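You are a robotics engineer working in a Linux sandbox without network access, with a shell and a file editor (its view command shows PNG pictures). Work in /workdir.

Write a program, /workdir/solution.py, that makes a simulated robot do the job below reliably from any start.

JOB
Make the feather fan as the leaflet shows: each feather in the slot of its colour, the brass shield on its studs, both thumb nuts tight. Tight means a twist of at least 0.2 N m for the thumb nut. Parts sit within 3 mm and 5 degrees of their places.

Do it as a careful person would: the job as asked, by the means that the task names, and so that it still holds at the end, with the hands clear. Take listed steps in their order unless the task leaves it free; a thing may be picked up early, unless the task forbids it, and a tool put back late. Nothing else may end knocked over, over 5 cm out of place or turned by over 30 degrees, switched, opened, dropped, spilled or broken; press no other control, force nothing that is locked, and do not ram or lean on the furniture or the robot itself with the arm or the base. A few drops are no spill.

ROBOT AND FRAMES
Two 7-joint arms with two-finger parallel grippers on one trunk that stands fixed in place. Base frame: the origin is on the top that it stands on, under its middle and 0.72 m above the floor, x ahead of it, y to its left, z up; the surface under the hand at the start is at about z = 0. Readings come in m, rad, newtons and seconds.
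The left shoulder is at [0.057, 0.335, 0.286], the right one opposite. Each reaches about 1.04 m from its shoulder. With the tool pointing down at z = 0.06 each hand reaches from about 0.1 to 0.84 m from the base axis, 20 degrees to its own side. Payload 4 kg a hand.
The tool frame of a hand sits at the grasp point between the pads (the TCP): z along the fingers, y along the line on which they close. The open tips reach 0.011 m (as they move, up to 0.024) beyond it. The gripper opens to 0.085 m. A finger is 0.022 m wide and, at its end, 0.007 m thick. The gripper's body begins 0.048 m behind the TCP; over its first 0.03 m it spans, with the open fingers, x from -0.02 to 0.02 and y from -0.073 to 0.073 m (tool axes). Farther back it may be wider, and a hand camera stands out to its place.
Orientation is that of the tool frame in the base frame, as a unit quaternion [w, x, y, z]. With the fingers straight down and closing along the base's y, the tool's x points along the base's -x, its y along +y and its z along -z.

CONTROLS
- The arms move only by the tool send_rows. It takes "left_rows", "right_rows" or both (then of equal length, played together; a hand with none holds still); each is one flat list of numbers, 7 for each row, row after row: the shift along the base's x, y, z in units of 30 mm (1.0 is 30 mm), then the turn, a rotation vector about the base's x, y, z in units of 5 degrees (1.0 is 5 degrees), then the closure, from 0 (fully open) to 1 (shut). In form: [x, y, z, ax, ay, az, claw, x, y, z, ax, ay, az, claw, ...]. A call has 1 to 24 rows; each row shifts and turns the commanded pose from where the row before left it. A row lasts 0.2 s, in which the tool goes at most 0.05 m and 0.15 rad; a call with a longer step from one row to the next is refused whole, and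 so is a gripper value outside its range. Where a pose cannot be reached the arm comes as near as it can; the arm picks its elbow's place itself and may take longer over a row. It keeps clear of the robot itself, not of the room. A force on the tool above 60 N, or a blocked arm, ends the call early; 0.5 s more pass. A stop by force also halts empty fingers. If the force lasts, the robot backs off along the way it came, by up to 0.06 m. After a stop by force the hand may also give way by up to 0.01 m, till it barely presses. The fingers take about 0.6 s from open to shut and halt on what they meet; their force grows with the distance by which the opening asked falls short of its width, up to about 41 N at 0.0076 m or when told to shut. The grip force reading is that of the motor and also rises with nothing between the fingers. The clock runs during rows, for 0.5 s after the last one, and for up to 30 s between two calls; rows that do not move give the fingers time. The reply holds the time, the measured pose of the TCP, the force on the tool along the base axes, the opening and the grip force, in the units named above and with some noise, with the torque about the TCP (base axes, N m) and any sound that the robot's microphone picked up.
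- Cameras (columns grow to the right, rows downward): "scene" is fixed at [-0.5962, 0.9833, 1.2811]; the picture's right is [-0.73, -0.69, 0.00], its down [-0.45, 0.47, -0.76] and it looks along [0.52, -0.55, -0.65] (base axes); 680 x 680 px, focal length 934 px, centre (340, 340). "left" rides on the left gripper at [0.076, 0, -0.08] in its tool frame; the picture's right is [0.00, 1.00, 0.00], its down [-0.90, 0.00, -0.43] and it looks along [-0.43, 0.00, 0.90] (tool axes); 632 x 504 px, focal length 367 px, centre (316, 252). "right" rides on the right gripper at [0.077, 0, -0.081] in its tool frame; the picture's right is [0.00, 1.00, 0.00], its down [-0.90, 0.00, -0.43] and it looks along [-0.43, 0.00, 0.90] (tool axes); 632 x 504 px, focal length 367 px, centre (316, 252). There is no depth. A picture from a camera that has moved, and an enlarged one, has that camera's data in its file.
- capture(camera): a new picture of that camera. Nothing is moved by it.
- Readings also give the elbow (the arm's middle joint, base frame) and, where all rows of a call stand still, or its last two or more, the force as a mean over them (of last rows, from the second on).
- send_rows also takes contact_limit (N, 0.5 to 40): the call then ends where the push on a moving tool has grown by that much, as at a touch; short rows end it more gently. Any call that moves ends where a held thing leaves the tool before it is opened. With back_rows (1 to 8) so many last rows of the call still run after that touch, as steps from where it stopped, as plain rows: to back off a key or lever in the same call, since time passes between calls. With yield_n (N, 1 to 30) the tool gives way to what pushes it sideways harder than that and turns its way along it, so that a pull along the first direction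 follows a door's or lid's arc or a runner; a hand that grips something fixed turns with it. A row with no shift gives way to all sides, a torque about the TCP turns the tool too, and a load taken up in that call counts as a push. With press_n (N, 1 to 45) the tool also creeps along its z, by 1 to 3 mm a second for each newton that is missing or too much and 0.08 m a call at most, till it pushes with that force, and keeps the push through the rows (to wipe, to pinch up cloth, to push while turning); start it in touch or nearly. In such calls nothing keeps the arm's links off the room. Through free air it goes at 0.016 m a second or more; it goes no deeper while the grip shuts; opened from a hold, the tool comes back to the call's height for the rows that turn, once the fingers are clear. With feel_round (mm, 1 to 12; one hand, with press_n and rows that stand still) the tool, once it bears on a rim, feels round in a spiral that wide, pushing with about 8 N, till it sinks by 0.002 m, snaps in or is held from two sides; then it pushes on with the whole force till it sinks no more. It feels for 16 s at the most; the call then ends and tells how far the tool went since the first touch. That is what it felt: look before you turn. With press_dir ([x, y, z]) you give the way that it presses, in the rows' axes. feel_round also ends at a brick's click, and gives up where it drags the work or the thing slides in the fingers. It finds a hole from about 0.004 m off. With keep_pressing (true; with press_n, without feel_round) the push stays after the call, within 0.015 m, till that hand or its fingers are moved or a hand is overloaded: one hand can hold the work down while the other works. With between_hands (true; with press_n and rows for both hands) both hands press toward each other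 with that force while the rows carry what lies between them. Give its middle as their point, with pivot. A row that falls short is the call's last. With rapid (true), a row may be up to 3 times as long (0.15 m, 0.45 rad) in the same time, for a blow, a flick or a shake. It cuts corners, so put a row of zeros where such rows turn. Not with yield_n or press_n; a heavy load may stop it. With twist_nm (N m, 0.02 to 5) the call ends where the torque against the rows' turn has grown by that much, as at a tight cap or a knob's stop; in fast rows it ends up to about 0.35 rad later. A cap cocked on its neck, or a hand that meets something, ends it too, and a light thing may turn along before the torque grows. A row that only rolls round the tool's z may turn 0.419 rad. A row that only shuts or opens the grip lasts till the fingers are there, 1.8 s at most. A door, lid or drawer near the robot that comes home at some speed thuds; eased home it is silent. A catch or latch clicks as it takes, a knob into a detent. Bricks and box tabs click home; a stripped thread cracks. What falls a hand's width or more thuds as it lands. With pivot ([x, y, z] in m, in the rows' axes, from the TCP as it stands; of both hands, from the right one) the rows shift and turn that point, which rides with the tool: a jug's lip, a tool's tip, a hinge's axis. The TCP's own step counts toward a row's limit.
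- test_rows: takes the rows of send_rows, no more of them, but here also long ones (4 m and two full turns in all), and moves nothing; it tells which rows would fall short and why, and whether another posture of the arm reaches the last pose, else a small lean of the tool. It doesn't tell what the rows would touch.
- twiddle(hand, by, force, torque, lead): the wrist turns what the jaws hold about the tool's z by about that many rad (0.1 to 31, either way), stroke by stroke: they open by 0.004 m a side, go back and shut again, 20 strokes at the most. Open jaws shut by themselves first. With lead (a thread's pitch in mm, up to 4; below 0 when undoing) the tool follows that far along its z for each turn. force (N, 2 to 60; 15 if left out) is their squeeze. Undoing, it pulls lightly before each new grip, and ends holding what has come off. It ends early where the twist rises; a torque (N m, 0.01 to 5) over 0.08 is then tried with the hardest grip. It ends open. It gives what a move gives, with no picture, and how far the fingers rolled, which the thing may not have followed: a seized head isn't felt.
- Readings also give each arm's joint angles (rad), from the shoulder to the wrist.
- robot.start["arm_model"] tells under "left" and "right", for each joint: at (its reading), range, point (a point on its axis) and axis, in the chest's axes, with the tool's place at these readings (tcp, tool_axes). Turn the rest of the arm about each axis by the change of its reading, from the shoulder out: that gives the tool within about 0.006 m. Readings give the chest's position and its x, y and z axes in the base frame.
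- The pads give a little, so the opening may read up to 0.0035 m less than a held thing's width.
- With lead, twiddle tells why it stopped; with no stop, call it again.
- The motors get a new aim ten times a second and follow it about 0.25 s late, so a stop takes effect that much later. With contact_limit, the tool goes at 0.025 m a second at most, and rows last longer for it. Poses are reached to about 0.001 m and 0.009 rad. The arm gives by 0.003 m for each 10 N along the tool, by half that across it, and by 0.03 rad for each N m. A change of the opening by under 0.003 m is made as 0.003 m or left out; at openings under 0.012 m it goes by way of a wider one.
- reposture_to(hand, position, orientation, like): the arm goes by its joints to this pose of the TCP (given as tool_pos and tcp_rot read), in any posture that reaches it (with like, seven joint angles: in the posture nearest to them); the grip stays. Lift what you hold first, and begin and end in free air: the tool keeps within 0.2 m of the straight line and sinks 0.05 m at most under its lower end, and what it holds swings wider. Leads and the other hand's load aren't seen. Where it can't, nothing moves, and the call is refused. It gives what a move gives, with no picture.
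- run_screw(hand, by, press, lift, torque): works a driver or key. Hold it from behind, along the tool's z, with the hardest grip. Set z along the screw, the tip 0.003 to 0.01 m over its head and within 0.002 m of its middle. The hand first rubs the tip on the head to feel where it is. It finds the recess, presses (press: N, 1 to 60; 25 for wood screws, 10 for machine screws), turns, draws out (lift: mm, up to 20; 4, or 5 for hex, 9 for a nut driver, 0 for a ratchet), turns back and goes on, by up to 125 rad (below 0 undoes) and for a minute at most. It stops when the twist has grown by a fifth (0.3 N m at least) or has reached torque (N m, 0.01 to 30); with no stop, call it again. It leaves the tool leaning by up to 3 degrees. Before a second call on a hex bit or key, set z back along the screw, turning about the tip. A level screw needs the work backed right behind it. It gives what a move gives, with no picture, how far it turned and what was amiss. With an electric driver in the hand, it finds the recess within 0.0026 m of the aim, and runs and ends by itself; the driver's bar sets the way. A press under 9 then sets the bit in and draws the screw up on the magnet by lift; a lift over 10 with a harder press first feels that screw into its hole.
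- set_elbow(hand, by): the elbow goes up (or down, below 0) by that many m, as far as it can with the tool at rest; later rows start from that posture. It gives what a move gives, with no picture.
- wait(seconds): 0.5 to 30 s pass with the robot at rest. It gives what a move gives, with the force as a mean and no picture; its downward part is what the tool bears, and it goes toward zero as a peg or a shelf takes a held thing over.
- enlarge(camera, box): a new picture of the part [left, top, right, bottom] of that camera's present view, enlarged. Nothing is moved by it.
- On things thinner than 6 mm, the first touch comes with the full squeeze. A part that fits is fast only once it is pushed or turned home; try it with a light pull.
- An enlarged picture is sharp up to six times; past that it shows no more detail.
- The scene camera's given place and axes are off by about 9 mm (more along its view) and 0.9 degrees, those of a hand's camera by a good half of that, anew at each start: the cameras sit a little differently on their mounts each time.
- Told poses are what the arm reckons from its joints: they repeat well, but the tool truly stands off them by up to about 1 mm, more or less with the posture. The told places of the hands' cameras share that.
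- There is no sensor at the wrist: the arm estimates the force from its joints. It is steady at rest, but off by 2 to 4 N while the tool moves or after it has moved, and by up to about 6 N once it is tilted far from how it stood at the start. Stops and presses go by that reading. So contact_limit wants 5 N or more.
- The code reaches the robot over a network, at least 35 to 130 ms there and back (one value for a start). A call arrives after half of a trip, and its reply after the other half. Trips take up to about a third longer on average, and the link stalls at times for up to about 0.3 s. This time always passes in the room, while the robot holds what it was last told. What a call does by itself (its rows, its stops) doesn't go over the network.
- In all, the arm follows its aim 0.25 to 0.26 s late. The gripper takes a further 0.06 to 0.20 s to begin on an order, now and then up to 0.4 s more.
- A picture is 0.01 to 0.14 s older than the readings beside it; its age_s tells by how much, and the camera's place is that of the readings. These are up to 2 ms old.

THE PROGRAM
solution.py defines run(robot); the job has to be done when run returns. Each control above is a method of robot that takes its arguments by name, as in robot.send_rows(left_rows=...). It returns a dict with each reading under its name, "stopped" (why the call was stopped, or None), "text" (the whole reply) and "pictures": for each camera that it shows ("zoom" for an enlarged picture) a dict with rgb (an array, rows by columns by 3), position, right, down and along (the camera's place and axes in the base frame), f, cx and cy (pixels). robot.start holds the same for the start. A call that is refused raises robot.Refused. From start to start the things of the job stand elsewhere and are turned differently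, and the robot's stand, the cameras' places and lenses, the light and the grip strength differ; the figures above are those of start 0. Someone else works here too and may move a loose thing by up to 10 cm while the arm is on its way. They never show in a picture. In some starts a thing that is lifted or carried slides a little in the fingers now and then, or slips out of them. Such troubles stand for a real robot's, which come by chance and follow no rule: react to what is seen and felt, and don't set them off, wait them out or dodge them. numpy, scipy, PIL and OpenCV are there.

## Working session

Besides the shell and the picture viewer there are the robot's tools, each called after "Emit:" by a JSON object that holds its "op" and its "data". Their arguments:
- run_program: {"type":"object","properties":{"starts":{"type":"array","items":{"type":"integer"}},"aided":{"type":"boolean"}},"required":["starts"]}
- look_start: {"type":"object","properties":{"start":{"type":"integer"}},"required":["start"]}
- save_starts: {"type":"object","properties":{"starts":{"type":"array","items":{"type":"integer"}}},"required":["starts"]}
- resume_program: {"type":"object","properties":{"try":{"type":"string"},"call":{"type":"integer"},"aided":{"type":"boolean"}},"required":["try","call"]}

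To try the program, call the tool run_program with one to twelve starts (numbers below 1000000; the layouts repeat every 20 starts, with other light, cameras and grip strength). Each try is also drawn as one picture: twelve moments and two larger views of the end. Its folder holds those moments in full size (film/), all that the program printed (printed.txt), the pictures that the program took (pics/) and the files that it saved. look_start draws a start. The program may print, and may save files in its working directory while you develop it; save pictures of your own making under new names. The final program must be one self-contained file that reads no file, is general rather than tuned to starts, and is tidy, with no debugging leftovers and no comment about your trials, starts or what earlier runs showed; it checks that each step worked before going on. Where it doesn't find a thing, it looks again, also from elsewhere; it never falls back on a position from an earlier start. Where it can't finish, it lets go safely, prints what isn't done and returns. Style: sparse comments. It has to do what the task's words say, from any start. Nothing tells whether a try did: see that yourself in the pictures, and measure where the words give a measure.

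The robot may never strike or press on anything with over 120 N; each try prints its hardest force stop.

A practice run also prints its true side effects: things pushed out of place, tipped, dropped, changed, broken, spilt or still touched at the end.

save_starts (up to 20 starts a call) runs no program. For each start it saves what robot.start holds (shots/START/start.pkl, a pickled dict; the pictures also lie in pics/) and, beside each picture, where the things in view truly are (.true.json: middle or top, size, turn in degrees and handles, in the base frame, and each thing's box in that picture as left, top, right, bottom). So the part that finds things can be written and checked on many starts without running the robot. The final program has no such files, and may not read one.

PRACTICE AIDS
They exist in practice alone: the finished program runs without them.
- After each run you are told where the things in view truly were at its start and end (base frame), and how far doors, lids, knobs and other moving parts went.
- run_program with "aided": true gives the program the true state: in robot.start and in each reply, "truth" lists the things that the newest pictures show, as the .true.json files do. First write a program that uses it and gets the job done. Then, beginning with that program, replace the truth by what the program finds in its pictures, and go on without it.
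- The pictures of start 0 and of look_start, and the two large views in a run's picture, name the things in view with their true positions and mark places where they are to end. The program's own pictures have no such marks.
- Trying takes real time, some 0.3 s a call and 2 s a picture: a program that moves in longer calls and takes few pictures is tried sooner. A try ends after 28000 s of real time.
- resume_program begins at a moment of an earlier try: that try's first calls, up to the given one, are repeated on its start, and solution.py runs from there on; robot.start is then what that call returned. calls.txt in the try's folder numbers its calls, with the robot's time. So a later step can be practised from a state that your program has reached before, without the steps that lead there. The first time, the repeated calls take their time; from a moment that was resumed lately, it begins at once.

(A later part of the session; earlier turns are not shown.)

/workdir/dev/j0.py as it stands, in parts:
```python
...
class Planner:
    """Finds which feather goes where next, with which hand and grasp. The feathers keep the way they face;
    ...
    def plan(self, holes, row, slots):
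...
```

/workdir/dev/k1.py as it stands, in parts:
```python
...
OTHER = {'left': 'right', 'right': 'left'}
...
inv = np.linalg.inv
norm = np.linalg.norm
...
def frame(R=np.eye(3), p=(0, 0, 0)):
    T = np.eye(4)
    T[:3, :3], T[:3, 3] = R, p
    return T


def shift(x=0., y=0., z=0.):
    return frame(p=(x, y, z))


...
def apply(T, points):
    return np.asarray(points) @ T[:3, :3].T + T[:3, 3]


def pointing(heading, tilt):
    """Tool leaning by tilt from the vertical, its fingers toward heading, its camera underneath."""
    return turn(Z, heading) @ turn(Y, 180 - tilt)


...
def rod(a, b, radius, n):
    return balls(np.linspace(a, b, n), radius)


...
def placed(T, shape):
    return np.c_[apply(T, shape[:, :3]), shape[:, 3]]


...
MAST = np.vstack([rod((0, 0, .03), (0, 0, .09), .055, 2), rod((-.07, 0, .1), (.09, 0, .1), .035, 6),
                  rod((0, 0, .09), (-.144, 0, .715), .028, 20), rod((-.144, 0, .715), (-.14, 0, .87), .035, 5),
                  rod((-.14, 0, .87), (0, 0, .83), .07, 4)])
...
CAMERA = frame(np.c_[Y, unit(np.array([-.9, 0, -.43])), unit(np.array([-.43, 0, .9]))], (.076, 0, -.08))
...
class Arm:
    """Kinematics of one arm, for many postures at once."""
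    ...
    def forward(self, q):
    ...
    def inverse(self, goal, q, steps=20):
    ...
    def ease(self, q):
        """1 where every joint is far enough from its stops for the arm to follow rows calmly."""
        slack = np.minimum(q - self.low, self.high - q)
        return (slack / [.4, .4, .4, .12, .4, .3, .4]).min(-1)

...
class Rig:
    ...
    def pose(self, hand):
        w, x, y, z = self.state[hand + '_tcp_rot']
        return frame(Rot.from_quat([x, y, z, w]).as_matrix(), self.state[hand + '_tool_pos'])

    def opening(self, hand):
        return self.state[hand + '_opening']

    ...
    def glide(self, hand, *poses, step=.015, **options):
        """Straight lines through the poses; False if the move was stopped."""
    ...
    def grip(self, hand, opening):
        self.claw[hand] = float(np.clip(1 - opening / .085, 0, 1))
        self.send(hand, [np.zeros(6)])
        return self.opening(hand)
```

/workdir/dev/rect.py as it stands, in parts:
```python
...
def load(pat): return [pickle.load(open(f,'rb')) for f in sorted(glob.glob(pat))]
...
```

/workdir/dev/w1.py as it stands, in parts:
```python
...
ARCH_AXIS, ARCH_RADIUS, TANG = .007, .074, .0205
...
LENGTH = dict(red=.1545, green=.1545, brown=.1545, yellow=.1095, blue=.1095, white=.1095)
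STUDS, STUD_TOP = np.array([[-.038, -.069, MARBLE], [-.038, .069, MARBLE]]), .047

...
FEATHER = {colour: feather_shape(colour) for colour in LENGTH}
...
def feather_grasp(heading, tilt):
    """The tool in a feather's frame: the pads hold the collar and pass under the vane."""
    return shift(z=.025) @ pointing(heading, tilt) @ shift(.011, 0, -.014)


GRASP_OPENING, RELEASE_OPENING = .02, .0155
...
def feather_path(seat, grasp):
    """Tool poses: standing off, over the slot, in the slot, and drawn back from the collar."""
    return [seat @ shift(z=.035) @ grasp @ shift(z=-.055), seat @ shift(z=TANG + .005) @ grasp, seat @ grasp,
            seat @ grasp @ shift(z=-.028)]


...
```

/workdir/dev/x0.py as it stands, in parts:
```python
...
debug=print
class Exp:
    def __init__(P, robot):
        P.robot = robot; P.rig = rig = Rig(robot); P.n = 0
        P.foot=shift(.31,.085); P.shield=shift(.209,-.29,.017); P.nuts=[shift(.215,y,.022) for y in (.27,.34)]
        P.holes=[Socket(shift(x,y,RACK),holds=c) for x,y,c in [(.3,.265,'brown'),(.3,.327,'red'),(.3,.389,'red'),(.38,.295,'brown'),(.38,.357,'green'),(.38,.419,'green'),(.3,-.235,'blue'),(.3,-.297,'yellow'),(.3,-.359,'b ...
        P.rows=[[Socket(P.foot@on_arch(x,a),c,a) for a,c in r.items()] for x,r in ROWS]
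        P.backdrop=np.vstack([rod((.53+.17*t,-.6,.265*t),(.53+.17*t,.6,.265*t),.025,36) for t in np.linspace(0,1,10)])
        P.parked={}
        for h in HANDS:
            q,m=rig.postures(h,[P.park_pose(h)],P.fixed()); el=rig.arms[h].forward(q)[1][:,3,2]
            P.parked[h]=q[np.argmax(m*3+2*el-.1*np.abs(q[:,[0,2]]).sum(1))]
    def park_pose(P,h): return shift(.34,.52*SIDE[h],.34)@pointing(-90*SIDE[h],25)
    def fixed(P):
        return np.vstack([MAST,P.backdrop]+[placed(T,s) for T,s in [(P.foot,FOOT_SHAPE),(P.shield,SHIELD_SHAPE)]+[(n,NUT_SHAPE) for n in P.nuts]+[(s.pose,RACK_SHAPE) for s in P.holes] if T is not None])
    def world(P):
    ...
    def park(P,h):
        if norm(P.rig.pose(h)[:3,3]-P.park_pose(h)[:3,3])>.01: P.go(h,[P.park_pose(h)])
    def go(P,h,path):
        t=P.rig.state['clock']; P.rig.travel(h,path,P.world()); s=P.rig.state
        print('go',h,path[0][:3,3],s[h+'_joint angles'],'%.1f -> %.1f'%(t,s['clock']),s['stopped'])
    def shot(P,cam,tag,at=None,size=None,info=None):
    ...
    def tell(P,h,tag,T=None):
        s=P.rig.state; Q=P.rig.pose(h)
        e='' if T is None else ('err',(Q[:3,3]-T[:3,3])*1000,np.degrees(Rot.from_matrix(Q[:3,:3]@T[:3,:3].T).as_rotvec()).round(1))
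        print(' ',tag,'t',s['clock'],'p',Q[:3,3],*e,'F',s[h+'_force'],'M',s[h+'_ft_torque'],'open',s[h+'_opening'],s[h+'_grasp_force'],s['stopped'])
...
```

```bash
cd /workdir; cat runs/014_start3/printed.txt | cut -c1-600
```

```text
go right [ 0.34 -0.52  0.34] [-0.552, 0.291, 0.412, 1.518, -0.361, 1.717, -0.585] 0.0 -> 9.7 None
go left [ 0.2462 -0.2384  0.1493] [1.178, 0.763, -0.241, 1.283, 0.314, 1.037, 2.168] 9.7 -> 13.8 None
  at t 17.6 p [ 0.2063 -0.2882  0.0484] err [ 0.1324  0.1647 -0.8713] [ 0.1 -0.1  0.2] F [0.0, -1.6, 0.4] M [0.26, 0.08, 0.03] open 0.0396 0.1 None
  gripped t 18.9 p [ 0.206  -0.2878  0.049 ] err [-0.1676  0.5647 -0.2713] [-0.  -0.1  0.1] F [1.4, -2.2, 1.0] M [0.42, 0.14, -0.01] open 0.018 28.3 None
   truth [([0.215, -0.289, 0.044], -90.0, 0)]
  lifted t 21.5 p [ 0.2463 -0.238   0.1495] F [0.5, -2.0, -4.6] M [0.26, 0.0, -0.12] open 0.018 28.7 None
   truth [([0.256, -0.24, 0.144], -91.0, 0)]
go left [0.2452 0.0866 0.1333] [0.745, 0.22, -0.267, 2.316, 0.251, 0.501, 2.443] 21.5 -> 28.6 None
   truth [([0.255, 0.086, 0.128], -90.0, 0)]
  hover t 30.1 p [0.2744 0.0871 0.0837] err [-0.7676  0.4647 -0.5713] [-0.1 -0.3 -0.3] F [2.5, -1.3, -2.3] M [0.22, 0.38, -0.12] open 0.018 28.3 None
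   truth [([0.284, 0.086, 0.078], -91.0, 0)]
  entered t 32.8 p [0.2756 0.087  0.075 ] err [ 0.4324  0.3647 11.7287] [ 0.1 -0.1  0.2] F [-0.5, -2.3, -4.9] M [0.37, -0.01, 0.09] open 0.018 28.8 None
  down t 34.7 p [0.2753 0.0861 0.0639] err [ 0.1324 -0.5353  0.6287] [0.2 0.2 0.1] F [0.7, -0.5, -2.5] M [-0.06, 0.11, 0.07] open 0.018 28.7 None
   truth [([0.284, 0.085, 0.058], -90.0, 0)]
go left [0.34 0.52 0.34] [-0.517, 0.295, 0.464, 1.517, -0.368, 1.724, -0.576] 37.5 -> 48.2 None
go right [0.225  0.22   0.1265] [1.082, 0.824, -0.382, 1.264, 0.309, 1.112, 2.175] 48.2 -> 58.1 None
  at t 61.8 p [0.2145 0.2699 0.0361] err [-0.5 -0.1 -0.4] [-0.   0.1  0. ] F [0.2, -0.6, 0.3] M [0.09, 0.14, 0.08] open 0.0499 0.0 None
  gripped t 63.6 p [0.2145 0.2698 0.0364] err [-0.5 -0.2 -0.1] [-0.   0.1  0. ] F [-0.1, -0.5, 0.4] M [0.04, 0.1, 0.09] open 0.0255 16.8 None
   truth [([0.215, 0.27, 0.016], -90.0, 0), ([0.215, 0.34, 0.016], -90.0, 0)]
go right [0.252  0.016  0.1245] [0.806, 0.478, -0.349, 1.939, 0.23, 0.759, 2.379] 66.1 -> 68.7 None
  hover t 70.3 p [0.2717 0.0163 0.0779] err [-0.3  0.3 -0.6] [ 0.1 -0.1  0.1] F [0.3, 0.8, 0.8] M [-0.21, 0.19, 0.07] open 0.0255 17.6 None
   truth [([0.272, 0.016, 0.057], -90.0, 0), ([0.215, 0.34, 0.016], -90.0, 0)]
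  touch t 73.1 p [0.2714 0.0163 0.0692] err [-0.6  0.3 -5.3] [-0.2  0.3  0.1] F [-0.3, 0.3, 0.5] M [0.0, 0.05, 0.1] open 0.0255 16.6 None
   truth [([0.272, 0.017, 0.048], -90.0, 0), ([0.215, 0.34, 0.016], -90.0, 0)]
clock: 82.0
left_tool_pos: [0.3398, 0.5203, 0.3401]
left_tcp_rot: [0.151, 0.691, 0.691, -0.152]
left_force: [1.9, -0.8, -0.2]
left_mean force: [1.82, -0.79, -0.13]
left_ft_torque: [0.26, 0.0, -0.16]
left_opening: 0.0405
left_grasp_force: 0.0
left_joint angles: [-0.515, 0.295, 0.463, 1.517, -0.367, 1.726, -0.574]
left_elbow: [0.1661, 0.397, 0.688]
right_tool_pos: [0.2723, 0.0171, 0.0687]
right_tcp_rot: [0.001, 0.946, 0.324, -0.003]
right_force: [0.7, 1.2, -0.1]
right_mean force: [0.62, 1.46, -0.3]
right_ft_torque: [-0.23, 0.28, 0.12]
right_opening: 0.0385
right_grasp_force: 0.0
right_joint angles: [1.14, 0.583, 0.175, 1.963, -0.169, 0.616, -0.195]
right_elbow: [0.1619, -0.121, 0.6369]
chest position: [-0.0, 0.0, 0.2858]
chest axes: [[1.0, 0.0, 0.0], [0.0, 1.0, 0.0], [0.0, 0.0, 1.0]]
fingers rolled: 3.002
strokes: 2
   truth [([0.272, 0.017, 0.046], 102.0, 0), ([0.215, 0.34, 0.016], -90.0, 0)]
clock: 144.8
left_tool_pos: [0.3399, 0.5203, 0.3402]
left_tcp_rot: [0.151, 0.691, 0.691, -0.152]
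left_force: [1.8, -1.0, -0.2]
left_mean force: [1.8, -0.94, -0.16]
left_ft_torque: [0.27, -0.03, -0.14]
left_opening: 0.0405
left_grasp_force: 0.0
left_joint angles: [-0.515, 0.295, 0.463, 1.517, -0.367, 1.724, -0.574]
left_elbow: [0.1661, 0.397, 0.688]
right_tool_pos: [0.2719, 0.0168, 0.0666]
right_tcp_rot: [-0.002, -0.24, 0.971, 0.005]
right_force: [-0.3, 0.1, 0.7]
right_mean force: [-0.28, 0.11, 0.61]
right_ft_torque: [-0.1, 0.1, 0.04]
right_opening: 0.0387
right_grasp_force: 0.0
right_joint angles: [1.573, 0.705, 0.829, 1.995, -0.763, 0.782, -2.941]
right_elbow: [0.0671, -0.0542, 0.6031]
chest position: [-0.0, 0.0, 0.2858]
chest axes: [[1.0, 0.0, 0.0], [0.0, 1.0, 0.0], [0.0, 0.0, 1.0]]
fingers rolled: 15.882
strokes: 6
   truth [([0.272, 0.017, 0.044], -80.0, 0), ([0.215, 0.34, 0.016], -90.0, 0)]
clock: 216.8
left_tool_pos: [0.3398, 0.5203, 0.3402]
left_tcp_rot: [0.151, 0.691, 0.691, -0.152]
left_force: [1.8, -0.8, -0.1]
left_mean force: [1.82, -0.86, -0.04]
left_ft_torque: [0.28, -0.02, -0.16]
left_opening: 0.0405
left_grasp_force: 0.0
left_joint angles: [-0.515, 0.295, 0.463, 1.517, -0.367, 1.724, -0.574]
left_elbow: [0.1661, 0.397, 0.688]
right_tool_pos: [0.2724, 0.0169, 0.0648]
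right_tcp_rot: [-0.001, -0.151, 0.988, 0.004]
right_force: [-0.1, -0.2, 0.6]
right_mean force: [0.08, -0.28, 0.63]
right_ft_torque: [-0.04, -0.01, -0.07]
right_opening: 0.0381
right_grasp_force: 0.0
right_joint angles: [1.621, 0.744, 0.913, 1.998, -0.833, 0.82, -3.058]
right_elbow: [0.0532, -0.0411, 0.592]
chest position: [-0.0, 0.0, 0.2858]
chest axes: [[1.0, 0.0, 0.0], [0.0, 1.0, 0.0], [0.0, 0.0, 1.0]]
fingers rolled: 15.882
strokes: 6
   truth [([0.272, 0.017, 0.041], 90.0, 0), ([0.215, 0.34, 0.016], -90.0, 0)]
clock: 265.4
left_tool_pos: [0.3399, 0.5203, 0.3402]
left_tcp_rot: [0.151, 0.691, 0.691, -0.152]
left_force: [1.9, -0.8, -0.1]
left_mean force: [1.87, -0.78, -0.13]
left_ft_torque: [0.26, 0.0, -0.16]
left_opening: 0.0405
left_grasp_force: 0.1
left_joint angles: [-0.515, 0.295, 0.463, 1.517, -0.367, 1.724, -0.574]
left_elbow: [0.1661, 0.397, 0.688]
right_tool_pos: [0.2715, 0.0168, 0.0644]
right_tcp_rot: [-0.005, 0.994, 0.111, 0.002]
right_force: [-0.1, 0.8, 2.2]
right_mean force: [-0.19, 0.78, 2.16]
right_ft_torque: [-0.16, 0.07, 0.18]
right_opening: 0.0381
right_grasp_force: 0.1
right_joint angles: [1.054, 0.581, 0.052, 1.984, -0.059, 0.567, -0.738]
right_elbow: [0.1788, -0.1321, 0.6371]
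chest position: [-0.0, 0.0, 0.2858]
chest axes: [[1.0, 0.0, 0.0], [0.0, 1.0, 0.0], [0.0, 0.0, 1.0]]
fingers rolled: 6.336
strokes: 5
stopped: the twist at the wrist rose to the torque asked for
   truth [([0.272, 0.017, 0.04], 87.0, 0), ([0.215, 0.34, 0.016], -90.0, 0)]
   truth [([0.272, 0.017, 0.04], 87.0, 0), ([0.215, 0.34, 0.016], -90.0, 0)]
go right [0.224  0.2894 0.1265] [1.152, 0.956, -0.44, 0.998, -2.719, -1.223, -1.03] 272.1 -> 286.1 None
  at t 289.3 p [0.2143 0.3388 0.0361] err [ 0.3425 -0.5981 -0.3685] [-0.2  0.1 -0.1] F [0.4, 0.9, 1.0] M [-0.16, 0.21, 0.17] open 0.0499 0.2 None
  gripped t 291.1 p [0.2142 0.3388 0.0364] err [ 0.2425 -0.5981 -0.0685] [-0.2  0.1 -0.1] F [0.4, 1.0, 1.1] M [-0.17, 0.21, 0.19] open 0.0255 17.2 None
   truth [([0.272, 0.017, 0.04], 87.0, 0), ([0.215, 0.34, 0.016], -90.0, 0)]
go right [0.251  0.1534 0.1245] [0.84, 0.75, -0.639, 1.539, -2.592, -0.998, -1.121] 293.5 -> 296.1 None
  hover t 297.5 p [0.271  0.1537 0.0783] err [ 0.0425  0.3019 -0.1685] [ 0.1 -0.2 -0.1] F [-0.9, 0.1, 1.0] M [-0.07, 0.07, 0.1] open 0.0255 17.2 None
   truth [([0.272, 0.017, 0.04], 87.0, 0), ([0.272, 0.154, 0.058], -90.0, 1)]
  touch t 300.2 p [0.2706 0.1528 0.0734] err [-0.3575 -0.5981 -1.0685] [-0.  -0.2 -0.1] F [-0.7, -0.2, 1.4] M [0.01, 0.07, 0.17] open 0.0255 17.2 stopped in row 9 (right hand): the force on the tool changed by as much as was asked; the commanded pose now lies on the row's line, as far along as the tool got
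   truth [([0.272, 0.017, 0.04], 87.0, 0), ([0.272, 0.154, 0.053], -90.0, 0)]
  turned t 303.0 p [0.2702 0.1548 0.074 ] F [-0.8, 0.8, 3.4] M [-0.09, 0.14, 0.0] open 0.0255 16.9 None
   truth [([0.272, 0.017, 0.04], 87.0, 0), ([0.272, 0.155, 0.054], -131.0, 0)]
  turned t 310.9 p [0.2703 0.1532 0.0735] F [0.6, -0.4, 1.0] M [-0.39, -0.05, 0.01] open 0.026 16.7 None
   truth [([0.272, 0.017, 0.04], 87.0, 0), ([0.272, 0.153, 0.046], -173.0, 0)]
  turned t 317.8 p [0.2702 0.1535 0.0736] F [3.4, 0.1, 0.6] M [-0.1, 0.17, 0.11] open 0.026 17.0 None
   truth [([0.272, 0.017, 0.04], 87.0, 0), ([0.272, 0.153, 0.046], 145.0, 0)]
   truth [([0.272, 0.017, 0.04], 87.0, 0), ([0.272, 0.153, 0.046], 144.0, 0)]
```

```bash
cd /workdir
cd dev; cat > sh.py <<'E'
import sys,pickle,glob,cv2,numpy as np
cols=int(sys.argv[1]); sc=float(sys.argv[2]); fs=[f for p in sys.argv[3:] for f in sorted(glob.glob(p))]
ims=[]
for f in fs:
    im=cv2.resize(pickle.load(open(f,'rb'))['pic']['rgb'],(int(632*sc),int(504*sc)),interpolation=cv2.INTER_AREA).copy()
    cv2.putText(im,f.split('/')[-2][4:]+' '+f.split('/')[-1][5:-4],(3,14),0,.45,(0,255,255),1); ims.append(im)
while len(ims)%cols: ims.append(ims[0]*0)
cv2.imwrite('/workdir/pics/m.png',np.vstack([np.hstack(ims[i:i+cols]) for i in range(0,len(ims),cols)])[...,::-1])
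E
R=../runs/014_start3; ls $R | tr '\n' ' '; python sh.py 4 0.66 "$R/shot_00[0-7]*" "$R/shot_01[0-5]*"
```

```text
calls.txt film film.png pics printed.txt shot_000_shield_off.pkl shot_001_shield_at.pkl shot_002_shield_grip.pkl shot_003_shield_lift.pkl shot_004_shield_off2.pkl shot_005_shield_hover.pkl shot_006_shield_side.pkl shot_007_shield_down.pkl shot_008_shield_done.pkl shot_009_nut_off.pkl shot_010_nut_at.pkl shot_011_nut_grip.pkl shot_012_nut_off2.pkl shot_013_nut_hover.pkl shot_014_nut_side.pkl shot_015_nut_side.pkl shot_016_nut_side.pkl shot_017_nut_side.pkl shot_018_nut_side.pkl shot_019_nut_side.pkl shot_020_nut_done.pkl shot_021_nut_off.pkl shot_022_nut_at.pkl shot_023_nut_grip.pkl shot_024_nut_off2.pkl shot_025_nut_hover.pkl shot_026_nut_side.pkl shot_027_nut_side.pkl shot_028_nut_side.pkl shot_029_nut_side.pkl shot_030_nut_side.pkl shot_031_nut_done.pkl solution.py 
```

View /workdir/pics/m.png

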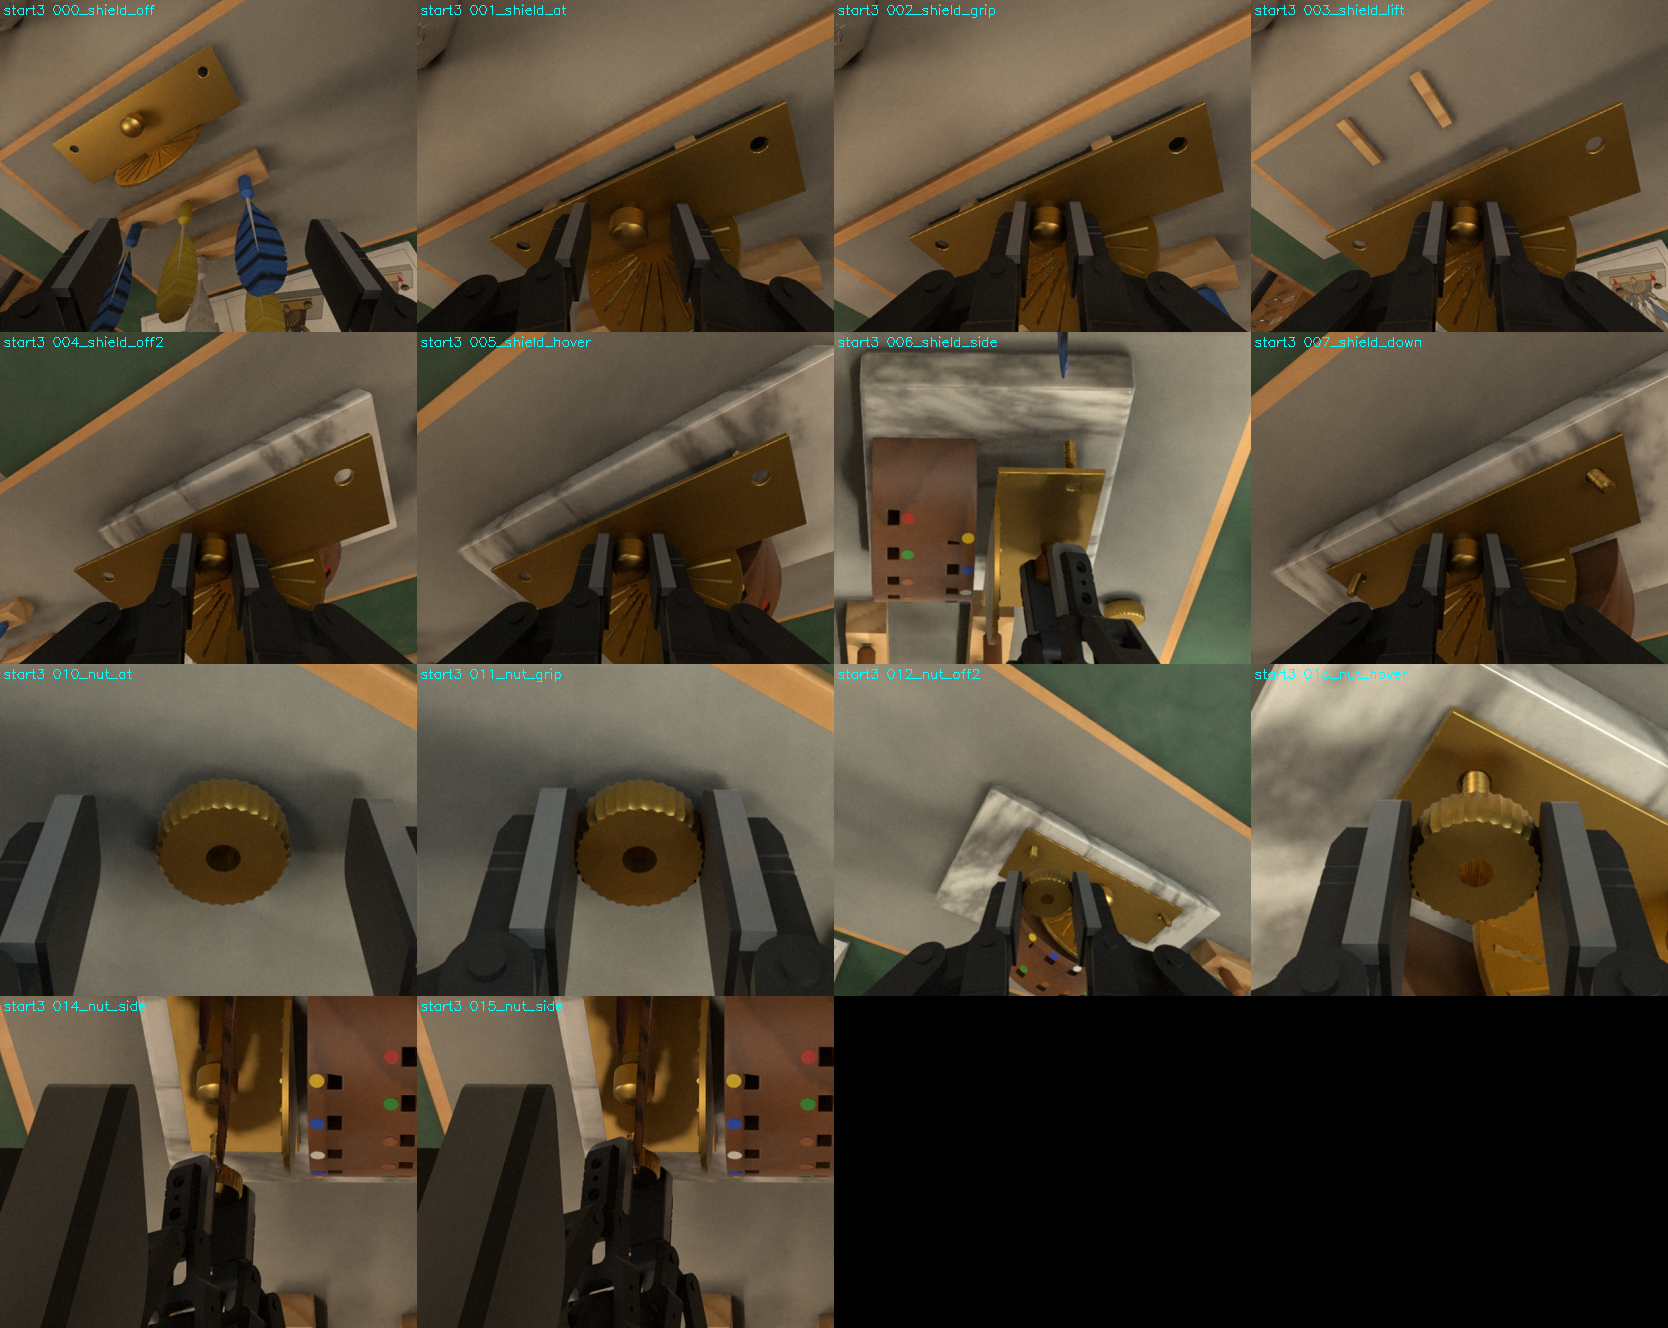

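```bash
cd /workdir/dev; sed -i 's/-.069, MARBLE\], \[-.038, .069/-.068, MARBLE], [-.038, .068/' w1.py
python - <<'E'
s=open('x0.py').read()
s=s.replace("return np.vstack([MAST,P.backdrop]+","return np.vstack([MAST,P.backdrop]+[rod((*a.point[0][:2],0),(*a.point[0][:2],.29),.052,10) for a in P.rig.arms.values()][:P.cols]+")
s=s.replace("class Exp:\n","class Exp:\n    cols=0\n")
s=s.replace("print('go',h,path[0][:3,3],s[h+'_joint angles'],'%.1f -> %.1f'%(t,s['clock']),s['stopped'])","print('go',h,s[h+'_joint angles'],'%.1f -> %.1f'%(t,s['clock']),s['stopped'] or '')")
open('x0.py','w').write(s)
E
cat > x3.py <<'E'

def near(truth,colour,T):
    c=apply(T,[0,0,(LENGTH[colour]-TANG)/2]); ts=[t for t in truth or [] if t['name']==colour+' feather']
    if not ts: return 'unseen'
    t=min(ts,key=lambda t:norm(t['centre']-c))
    return 'd=%s yaw %s tilt %s'%((T[:3,:3].T@(t['centre']-c)*1000).round(1),t['yaw'],t['tilt'])
def view(target,heading,tilt,dist):
    R=pointing(heading,tilt); return shift(*target)@R@frame(CAMERA[:3,:3])@shift(z=-dist)@inv(CAMERA)
def run(robot):
    P=Exp(robot); rig=P.rig; t0=time.time()
    top=apply(P.foot,[.03,0,.075])
    for h,ys,views in (('right',(-.38,-.2),((0,10),(0,-22),(90,0))),('left',(.42,.26),((0,10),(0,-22),(90,0),(180,5)))):
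        for y in ys:
            P.go(h,[shift(.25,y,.26)@pointing(0,0)]); P.shot(h,'survey_'+h)
        for hd,tl in views:
            P.go(h,[view(top,hd,tl,.23)]); P.shot(h,'cal_'+h,top,.26)
        if h=='right': P.park(h)
    P.cols=2; pl=Planner(rig,P.fixed(),P.parked); P.cols=0; slots=sum(P.rows,[])
    for row in P.rows:
        for src,dst,h,g in pl.plan(P.holes,row,slots):
            o=OTHER[h]; c=src.holds; G=feather_grasp(*g)
            print('##',c,src.pose[:2,3],'->',dst.angle if dst.colour else dst.pose[:2,3],h,g,'real %.0f'%(time.time()-t0))
            if norm(rig.pose(o)[:3,3]-P.park_pose(o)[:3,3])>.01: P.park(o); rig.grip(o,.085)
            off,over,home,back=path=feather_path(src.pose,G)
            if abs(rig.opening(h)-GRASP_OPENING)>.003: rig.grip(h,GRASP_OPENING)
            P.go(h,[off,back,home,over]); info=dict(colour=c,grasp=g,src=src.pose,dst=dst.pose,angle=dst.angle,slot=dst.colour)
            print('   rack',near(P.shot(h,'pick',apply(src.pose,[0,0,.01]),.1,info),c,src.pose))
            rig.glide(h,back,home,step=.01); rig.grip(h,0); P.tell(h,'grip',home); H=inv(rig.pose(h))@src.pose
            rig.glide(h,over,off,step=.008)
            print('   lift',near(P.shot(h,'lift',apply(rig.pose(h)@H,[0,0,-.008]),.05,info),c,rig.pose(h)@H),rig.opening(h))
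            src.holds=None; rig.load[h]=placed(inv(G),np.vstack([FEATHER[c],rod((0,0,-.017),(0,0,0),.004,4)]))
            off,over,home,back=path=feather_path(dst.pose,G)
            P.go(h,[off,over,home,back])
            print('   off ',near(P.shot(o,'side',apply(dst.pose,[0,0,.03]),.2,info),c,rig.pose(h)@H),rig.opening(h))
            rig.glide(h,over,step=.012)
            print('   over',near(P.shot(h,'over',dst.pose[:3,3],.11,info),c,rig.pose(h)@H),rig.opening(h))
            for dx,dy in ((0,0),(-2,0),(2,0),(0,2),(0,-2),(-4,0),(4,0)):
                at=lambda u:dst.pose@shift(dx/1000,dy/1000,u)@inv(H)
                if dx or dy: rig.glide(h,at(TANG+.004))
                ok=rig.glide(h,at(TANG-.005),step=.0012,contact_limit=6) and rig.glide(h,at(-.0005),step=.003,contact_limit=7)
                u=(inv(dst.pose)@rig.pose(h)@H)[2,3]; P.tell(h,'in %d %d u=%.1f'%(dx,dy,u*1000),at(0))
                if u<.0025: break
                P.shot(h,'miss',dst.pose[:3,3],.07,info); rig.glide(h,at(TANG+.004))
            else:
                print('FAILED'); P.shot('scene','fail'); return
            rig.grip(h,RELEASE_OPENING); rig.glide(h,back,off,step=.008); rig.load[h]=None; dst.holds=c
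            truth=P.shot(h,'done',dst.pose[:3,3],.16,info)
            for s in [dst]+[s for s in row if s.holds and s is not dst and abs(s.angle-dst.angle)<20 and dst.colour]: print('   done',s.angle,near(truth,s.holds,s.pose))
    P.park(h); truth=P.shot('scene','end')
    for s in slots: print('END',s.angle,near(truth,s.holds,s.pose))
    print('real',time.time()-t0)
E
cat k1.py w1.py j0.py x0.py x3.py > ../solution.py
cat > fake.py <<'E'
"""Kinematic stand-in for the robot, to dry-run motion code offline."""
import os; os.environ['OMP_NUM_THREADS']='1';os.environ['OPENBLAS_NUM_THREADS']='1'
import sys,pickle,numpy as np
sys.path.insert(0,'/workdir'); import solution as S
class Fake:
    class Refused(Exception): pass
    def __init__(s,n):
        s.start=pickle.load(open(f'/workdir/shots/{n}/start.pkl','rb')); s.A={h:S.Arm(s.start,h) for h in S.HANDS}
        s.q={h:np.array(s.start[h+'_joint angles']) for h in S.HANDS}; s.o={h:.085 for h in S.HANDS}; s.t=0; s.ease=9
    def read(s):
        r=dict(clock=round(s.t,1),stopped=None,text='')
        for h in S.HANDS:
            T=s.A[h].forward(s.q[h])[0][0]; x,y,z,w=S.Rot.from_matrix(T[:3,:3]).as_quat()
            r.update({h+'_tool_pos':T[:3,3],h+'_tcp_rot':[w,x,y,z],h+'_opening':s.o[h],h+'_joint angles':s.q[h].round(2).tolist(),h+'_force':[0,0,0],h+'_ft_torque':[0,0,0],h+'_grasp_force':0})
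            r[h+'_joint angles']=s.q[h].round(3).tolist()
        return r
    def reposture_to(s,hand,position,orientation,like):
        s.t+=np.abs(like-s.q[hand]).max()/.33+.5; s.q[hand]=np.array(like); return s.read()
    def send_rows(s,**k):
        for h in S.HANDS:
            for r in np.reshape(k.get(h+'_rows',[]),(-1,7)):
                T=s.A[h].forward(s.q[h])[0][0]; T[:3,3]+=r[:3]*.03; T[:3,:3]=S.Rot.from_rotvec(r[3:6]*np.radians(5)).as_matrix()@T[:3,:3]
                s.q[h]=s.A[h].inverse(T,s.q[h])[0][0]; s.o[h]=max(.012,.085*(1-r[6])); s.t+=.2
                if s.A[h].ease(s.q[h])<.6: print('LOW EASE',h,s.q[h].round(2))
        s.t+=.6; return s.read()
    def capture(s,**k): return dict(pictures={'x':None})
    enlarge=capture
if __name__=='__main__':
    os.makedirs('/tmp/f',exist_ok=True); os.chdir('/tmp/f'); S.run(Fake(int(sys.argv[1])))
E
time python fake.py 1 | grep -v "unseen\|^  in\|^  grip"
```

```text
go right [1.436, -0.721, 0.876, 2.227, 0.537, 1.447, 2.366] 0.0 -> 5.2 
go right [0.929, -0.144, 0.288, 2.147, 0.045, 1.133, 2.479] 5.2 -> 7.5 
go right [1.163, 0.452, 0.01, 1.663, 0.189, 0.963, 1.884] 7.5 -> 9.8 
go right [0.735, 0.775, -0.084, 1.116, -0.214, 1.525, 2.378] 9.8 -> 13.4 
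go right [0.384, 0.71, -0.995, 1.521, -2.527, -1.248, 0.103] 13.4 -> 27.4 
go right [-0.793, 0.285, 0.087, 1.508, -0.299, 1.69, -0.675] 27.4 -> 37.3 
go left [1.338, -0.763, 0.918, 2.202, 0.584, 1.484, 2.503] 37.3 -> 40.4 
go left [0.825, -0.232, 0.373, 2.204, 0.092, 1.155, 2.643] 40.4 -> 42.6 
go left [0.872, 0.151, -0.066, 2.111, 0.213, 0.786, 2.061] 42.6 -> 44.8 
go left [0.328, 0.565, -0.309, 1.549, -0.056, 1.367, 2.545] 44.8 -> 47.1 
go left [0.795, 0.304, 0.044, 1.857, -0.016, 0.98, 0.826] 47.1 -> 52.8 
go left [0.62, 0.376, 0.001, 1.761, -0.058, 1.076, -0.59] 52.8 -> 57.6 Traceback (most recent call last):
  File "/workdir/dev/fake.py", line 29, in <module>
    os.makedirs('/tmp/f',exist_ok=True); os.chdir('/tmp/f'); S.run(Fake(int(sys.argv[1])))
                                                             ~~~~~^^^^^^^^^^^^^^^^^^^^^^^^
  File "/workdir/solution.py", line 515, in run
    for src,dst,h,g in pl.plan(P.holes,row,slots):
                       ~~~~~~~^^^^^^^^^^^^^^^^^^^
  File "/workdir/solution.py", line 454, in plan
    raise Failed('no way to bring the remaining feathers to their slots')
solution.Failed: no way to bring the remaining feathers to their slots

real	0m5.463s
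user	0m4.720s
sys	0m0.614s
```

```bash
cd /workdir; ls dev runs; wc -l dev/*.py
```

```text
dev:
ba.py
base.py
base2.py
cal2.pkl
ctl.py
fake.py
j0.py
k1.py
kin.py
m2.py
mont.py
r2.py
r3.py
r4.py
reach.py
rect.py
s1.py
s2.py
sh.py
t1.py
t2.py
t3.py
w1.py
x0.py
x1.py
x2.py
x3.py

runs:
002_start1
003_start0
004_start2
005_start2
006_start2
007_start2
008_start2
009_start2
010_start3
011_start3
012_start3
013_start3
014_start3
   45 dev/ba.py
   66 dev/base.py
  124 dev/base2.py
   29 dev/ctl.py
   29 dev/fake.py
   72 dev/j0.py
  321 dev/k1.py
   40 dev/kin.py
   10 dev/m2.py
   11 dev/mont.py
    9 dev/r2.py
   14 dev/r3.py
   16 dev/r4.py
   44 dev/reach.py
   38 dev/rect.py
   53 dev/s1.py
   23 dev/s2.py
    8 dev/sh.py
   26 dev/t1.py
   17 dev/t2.py
   26 dev/t3.py
   61 dev/w1.py
   41 dev/x0.py
   41 dev/x1.py
   16 dev/x2.py
   51 dev/x3.py
 1231 total
```

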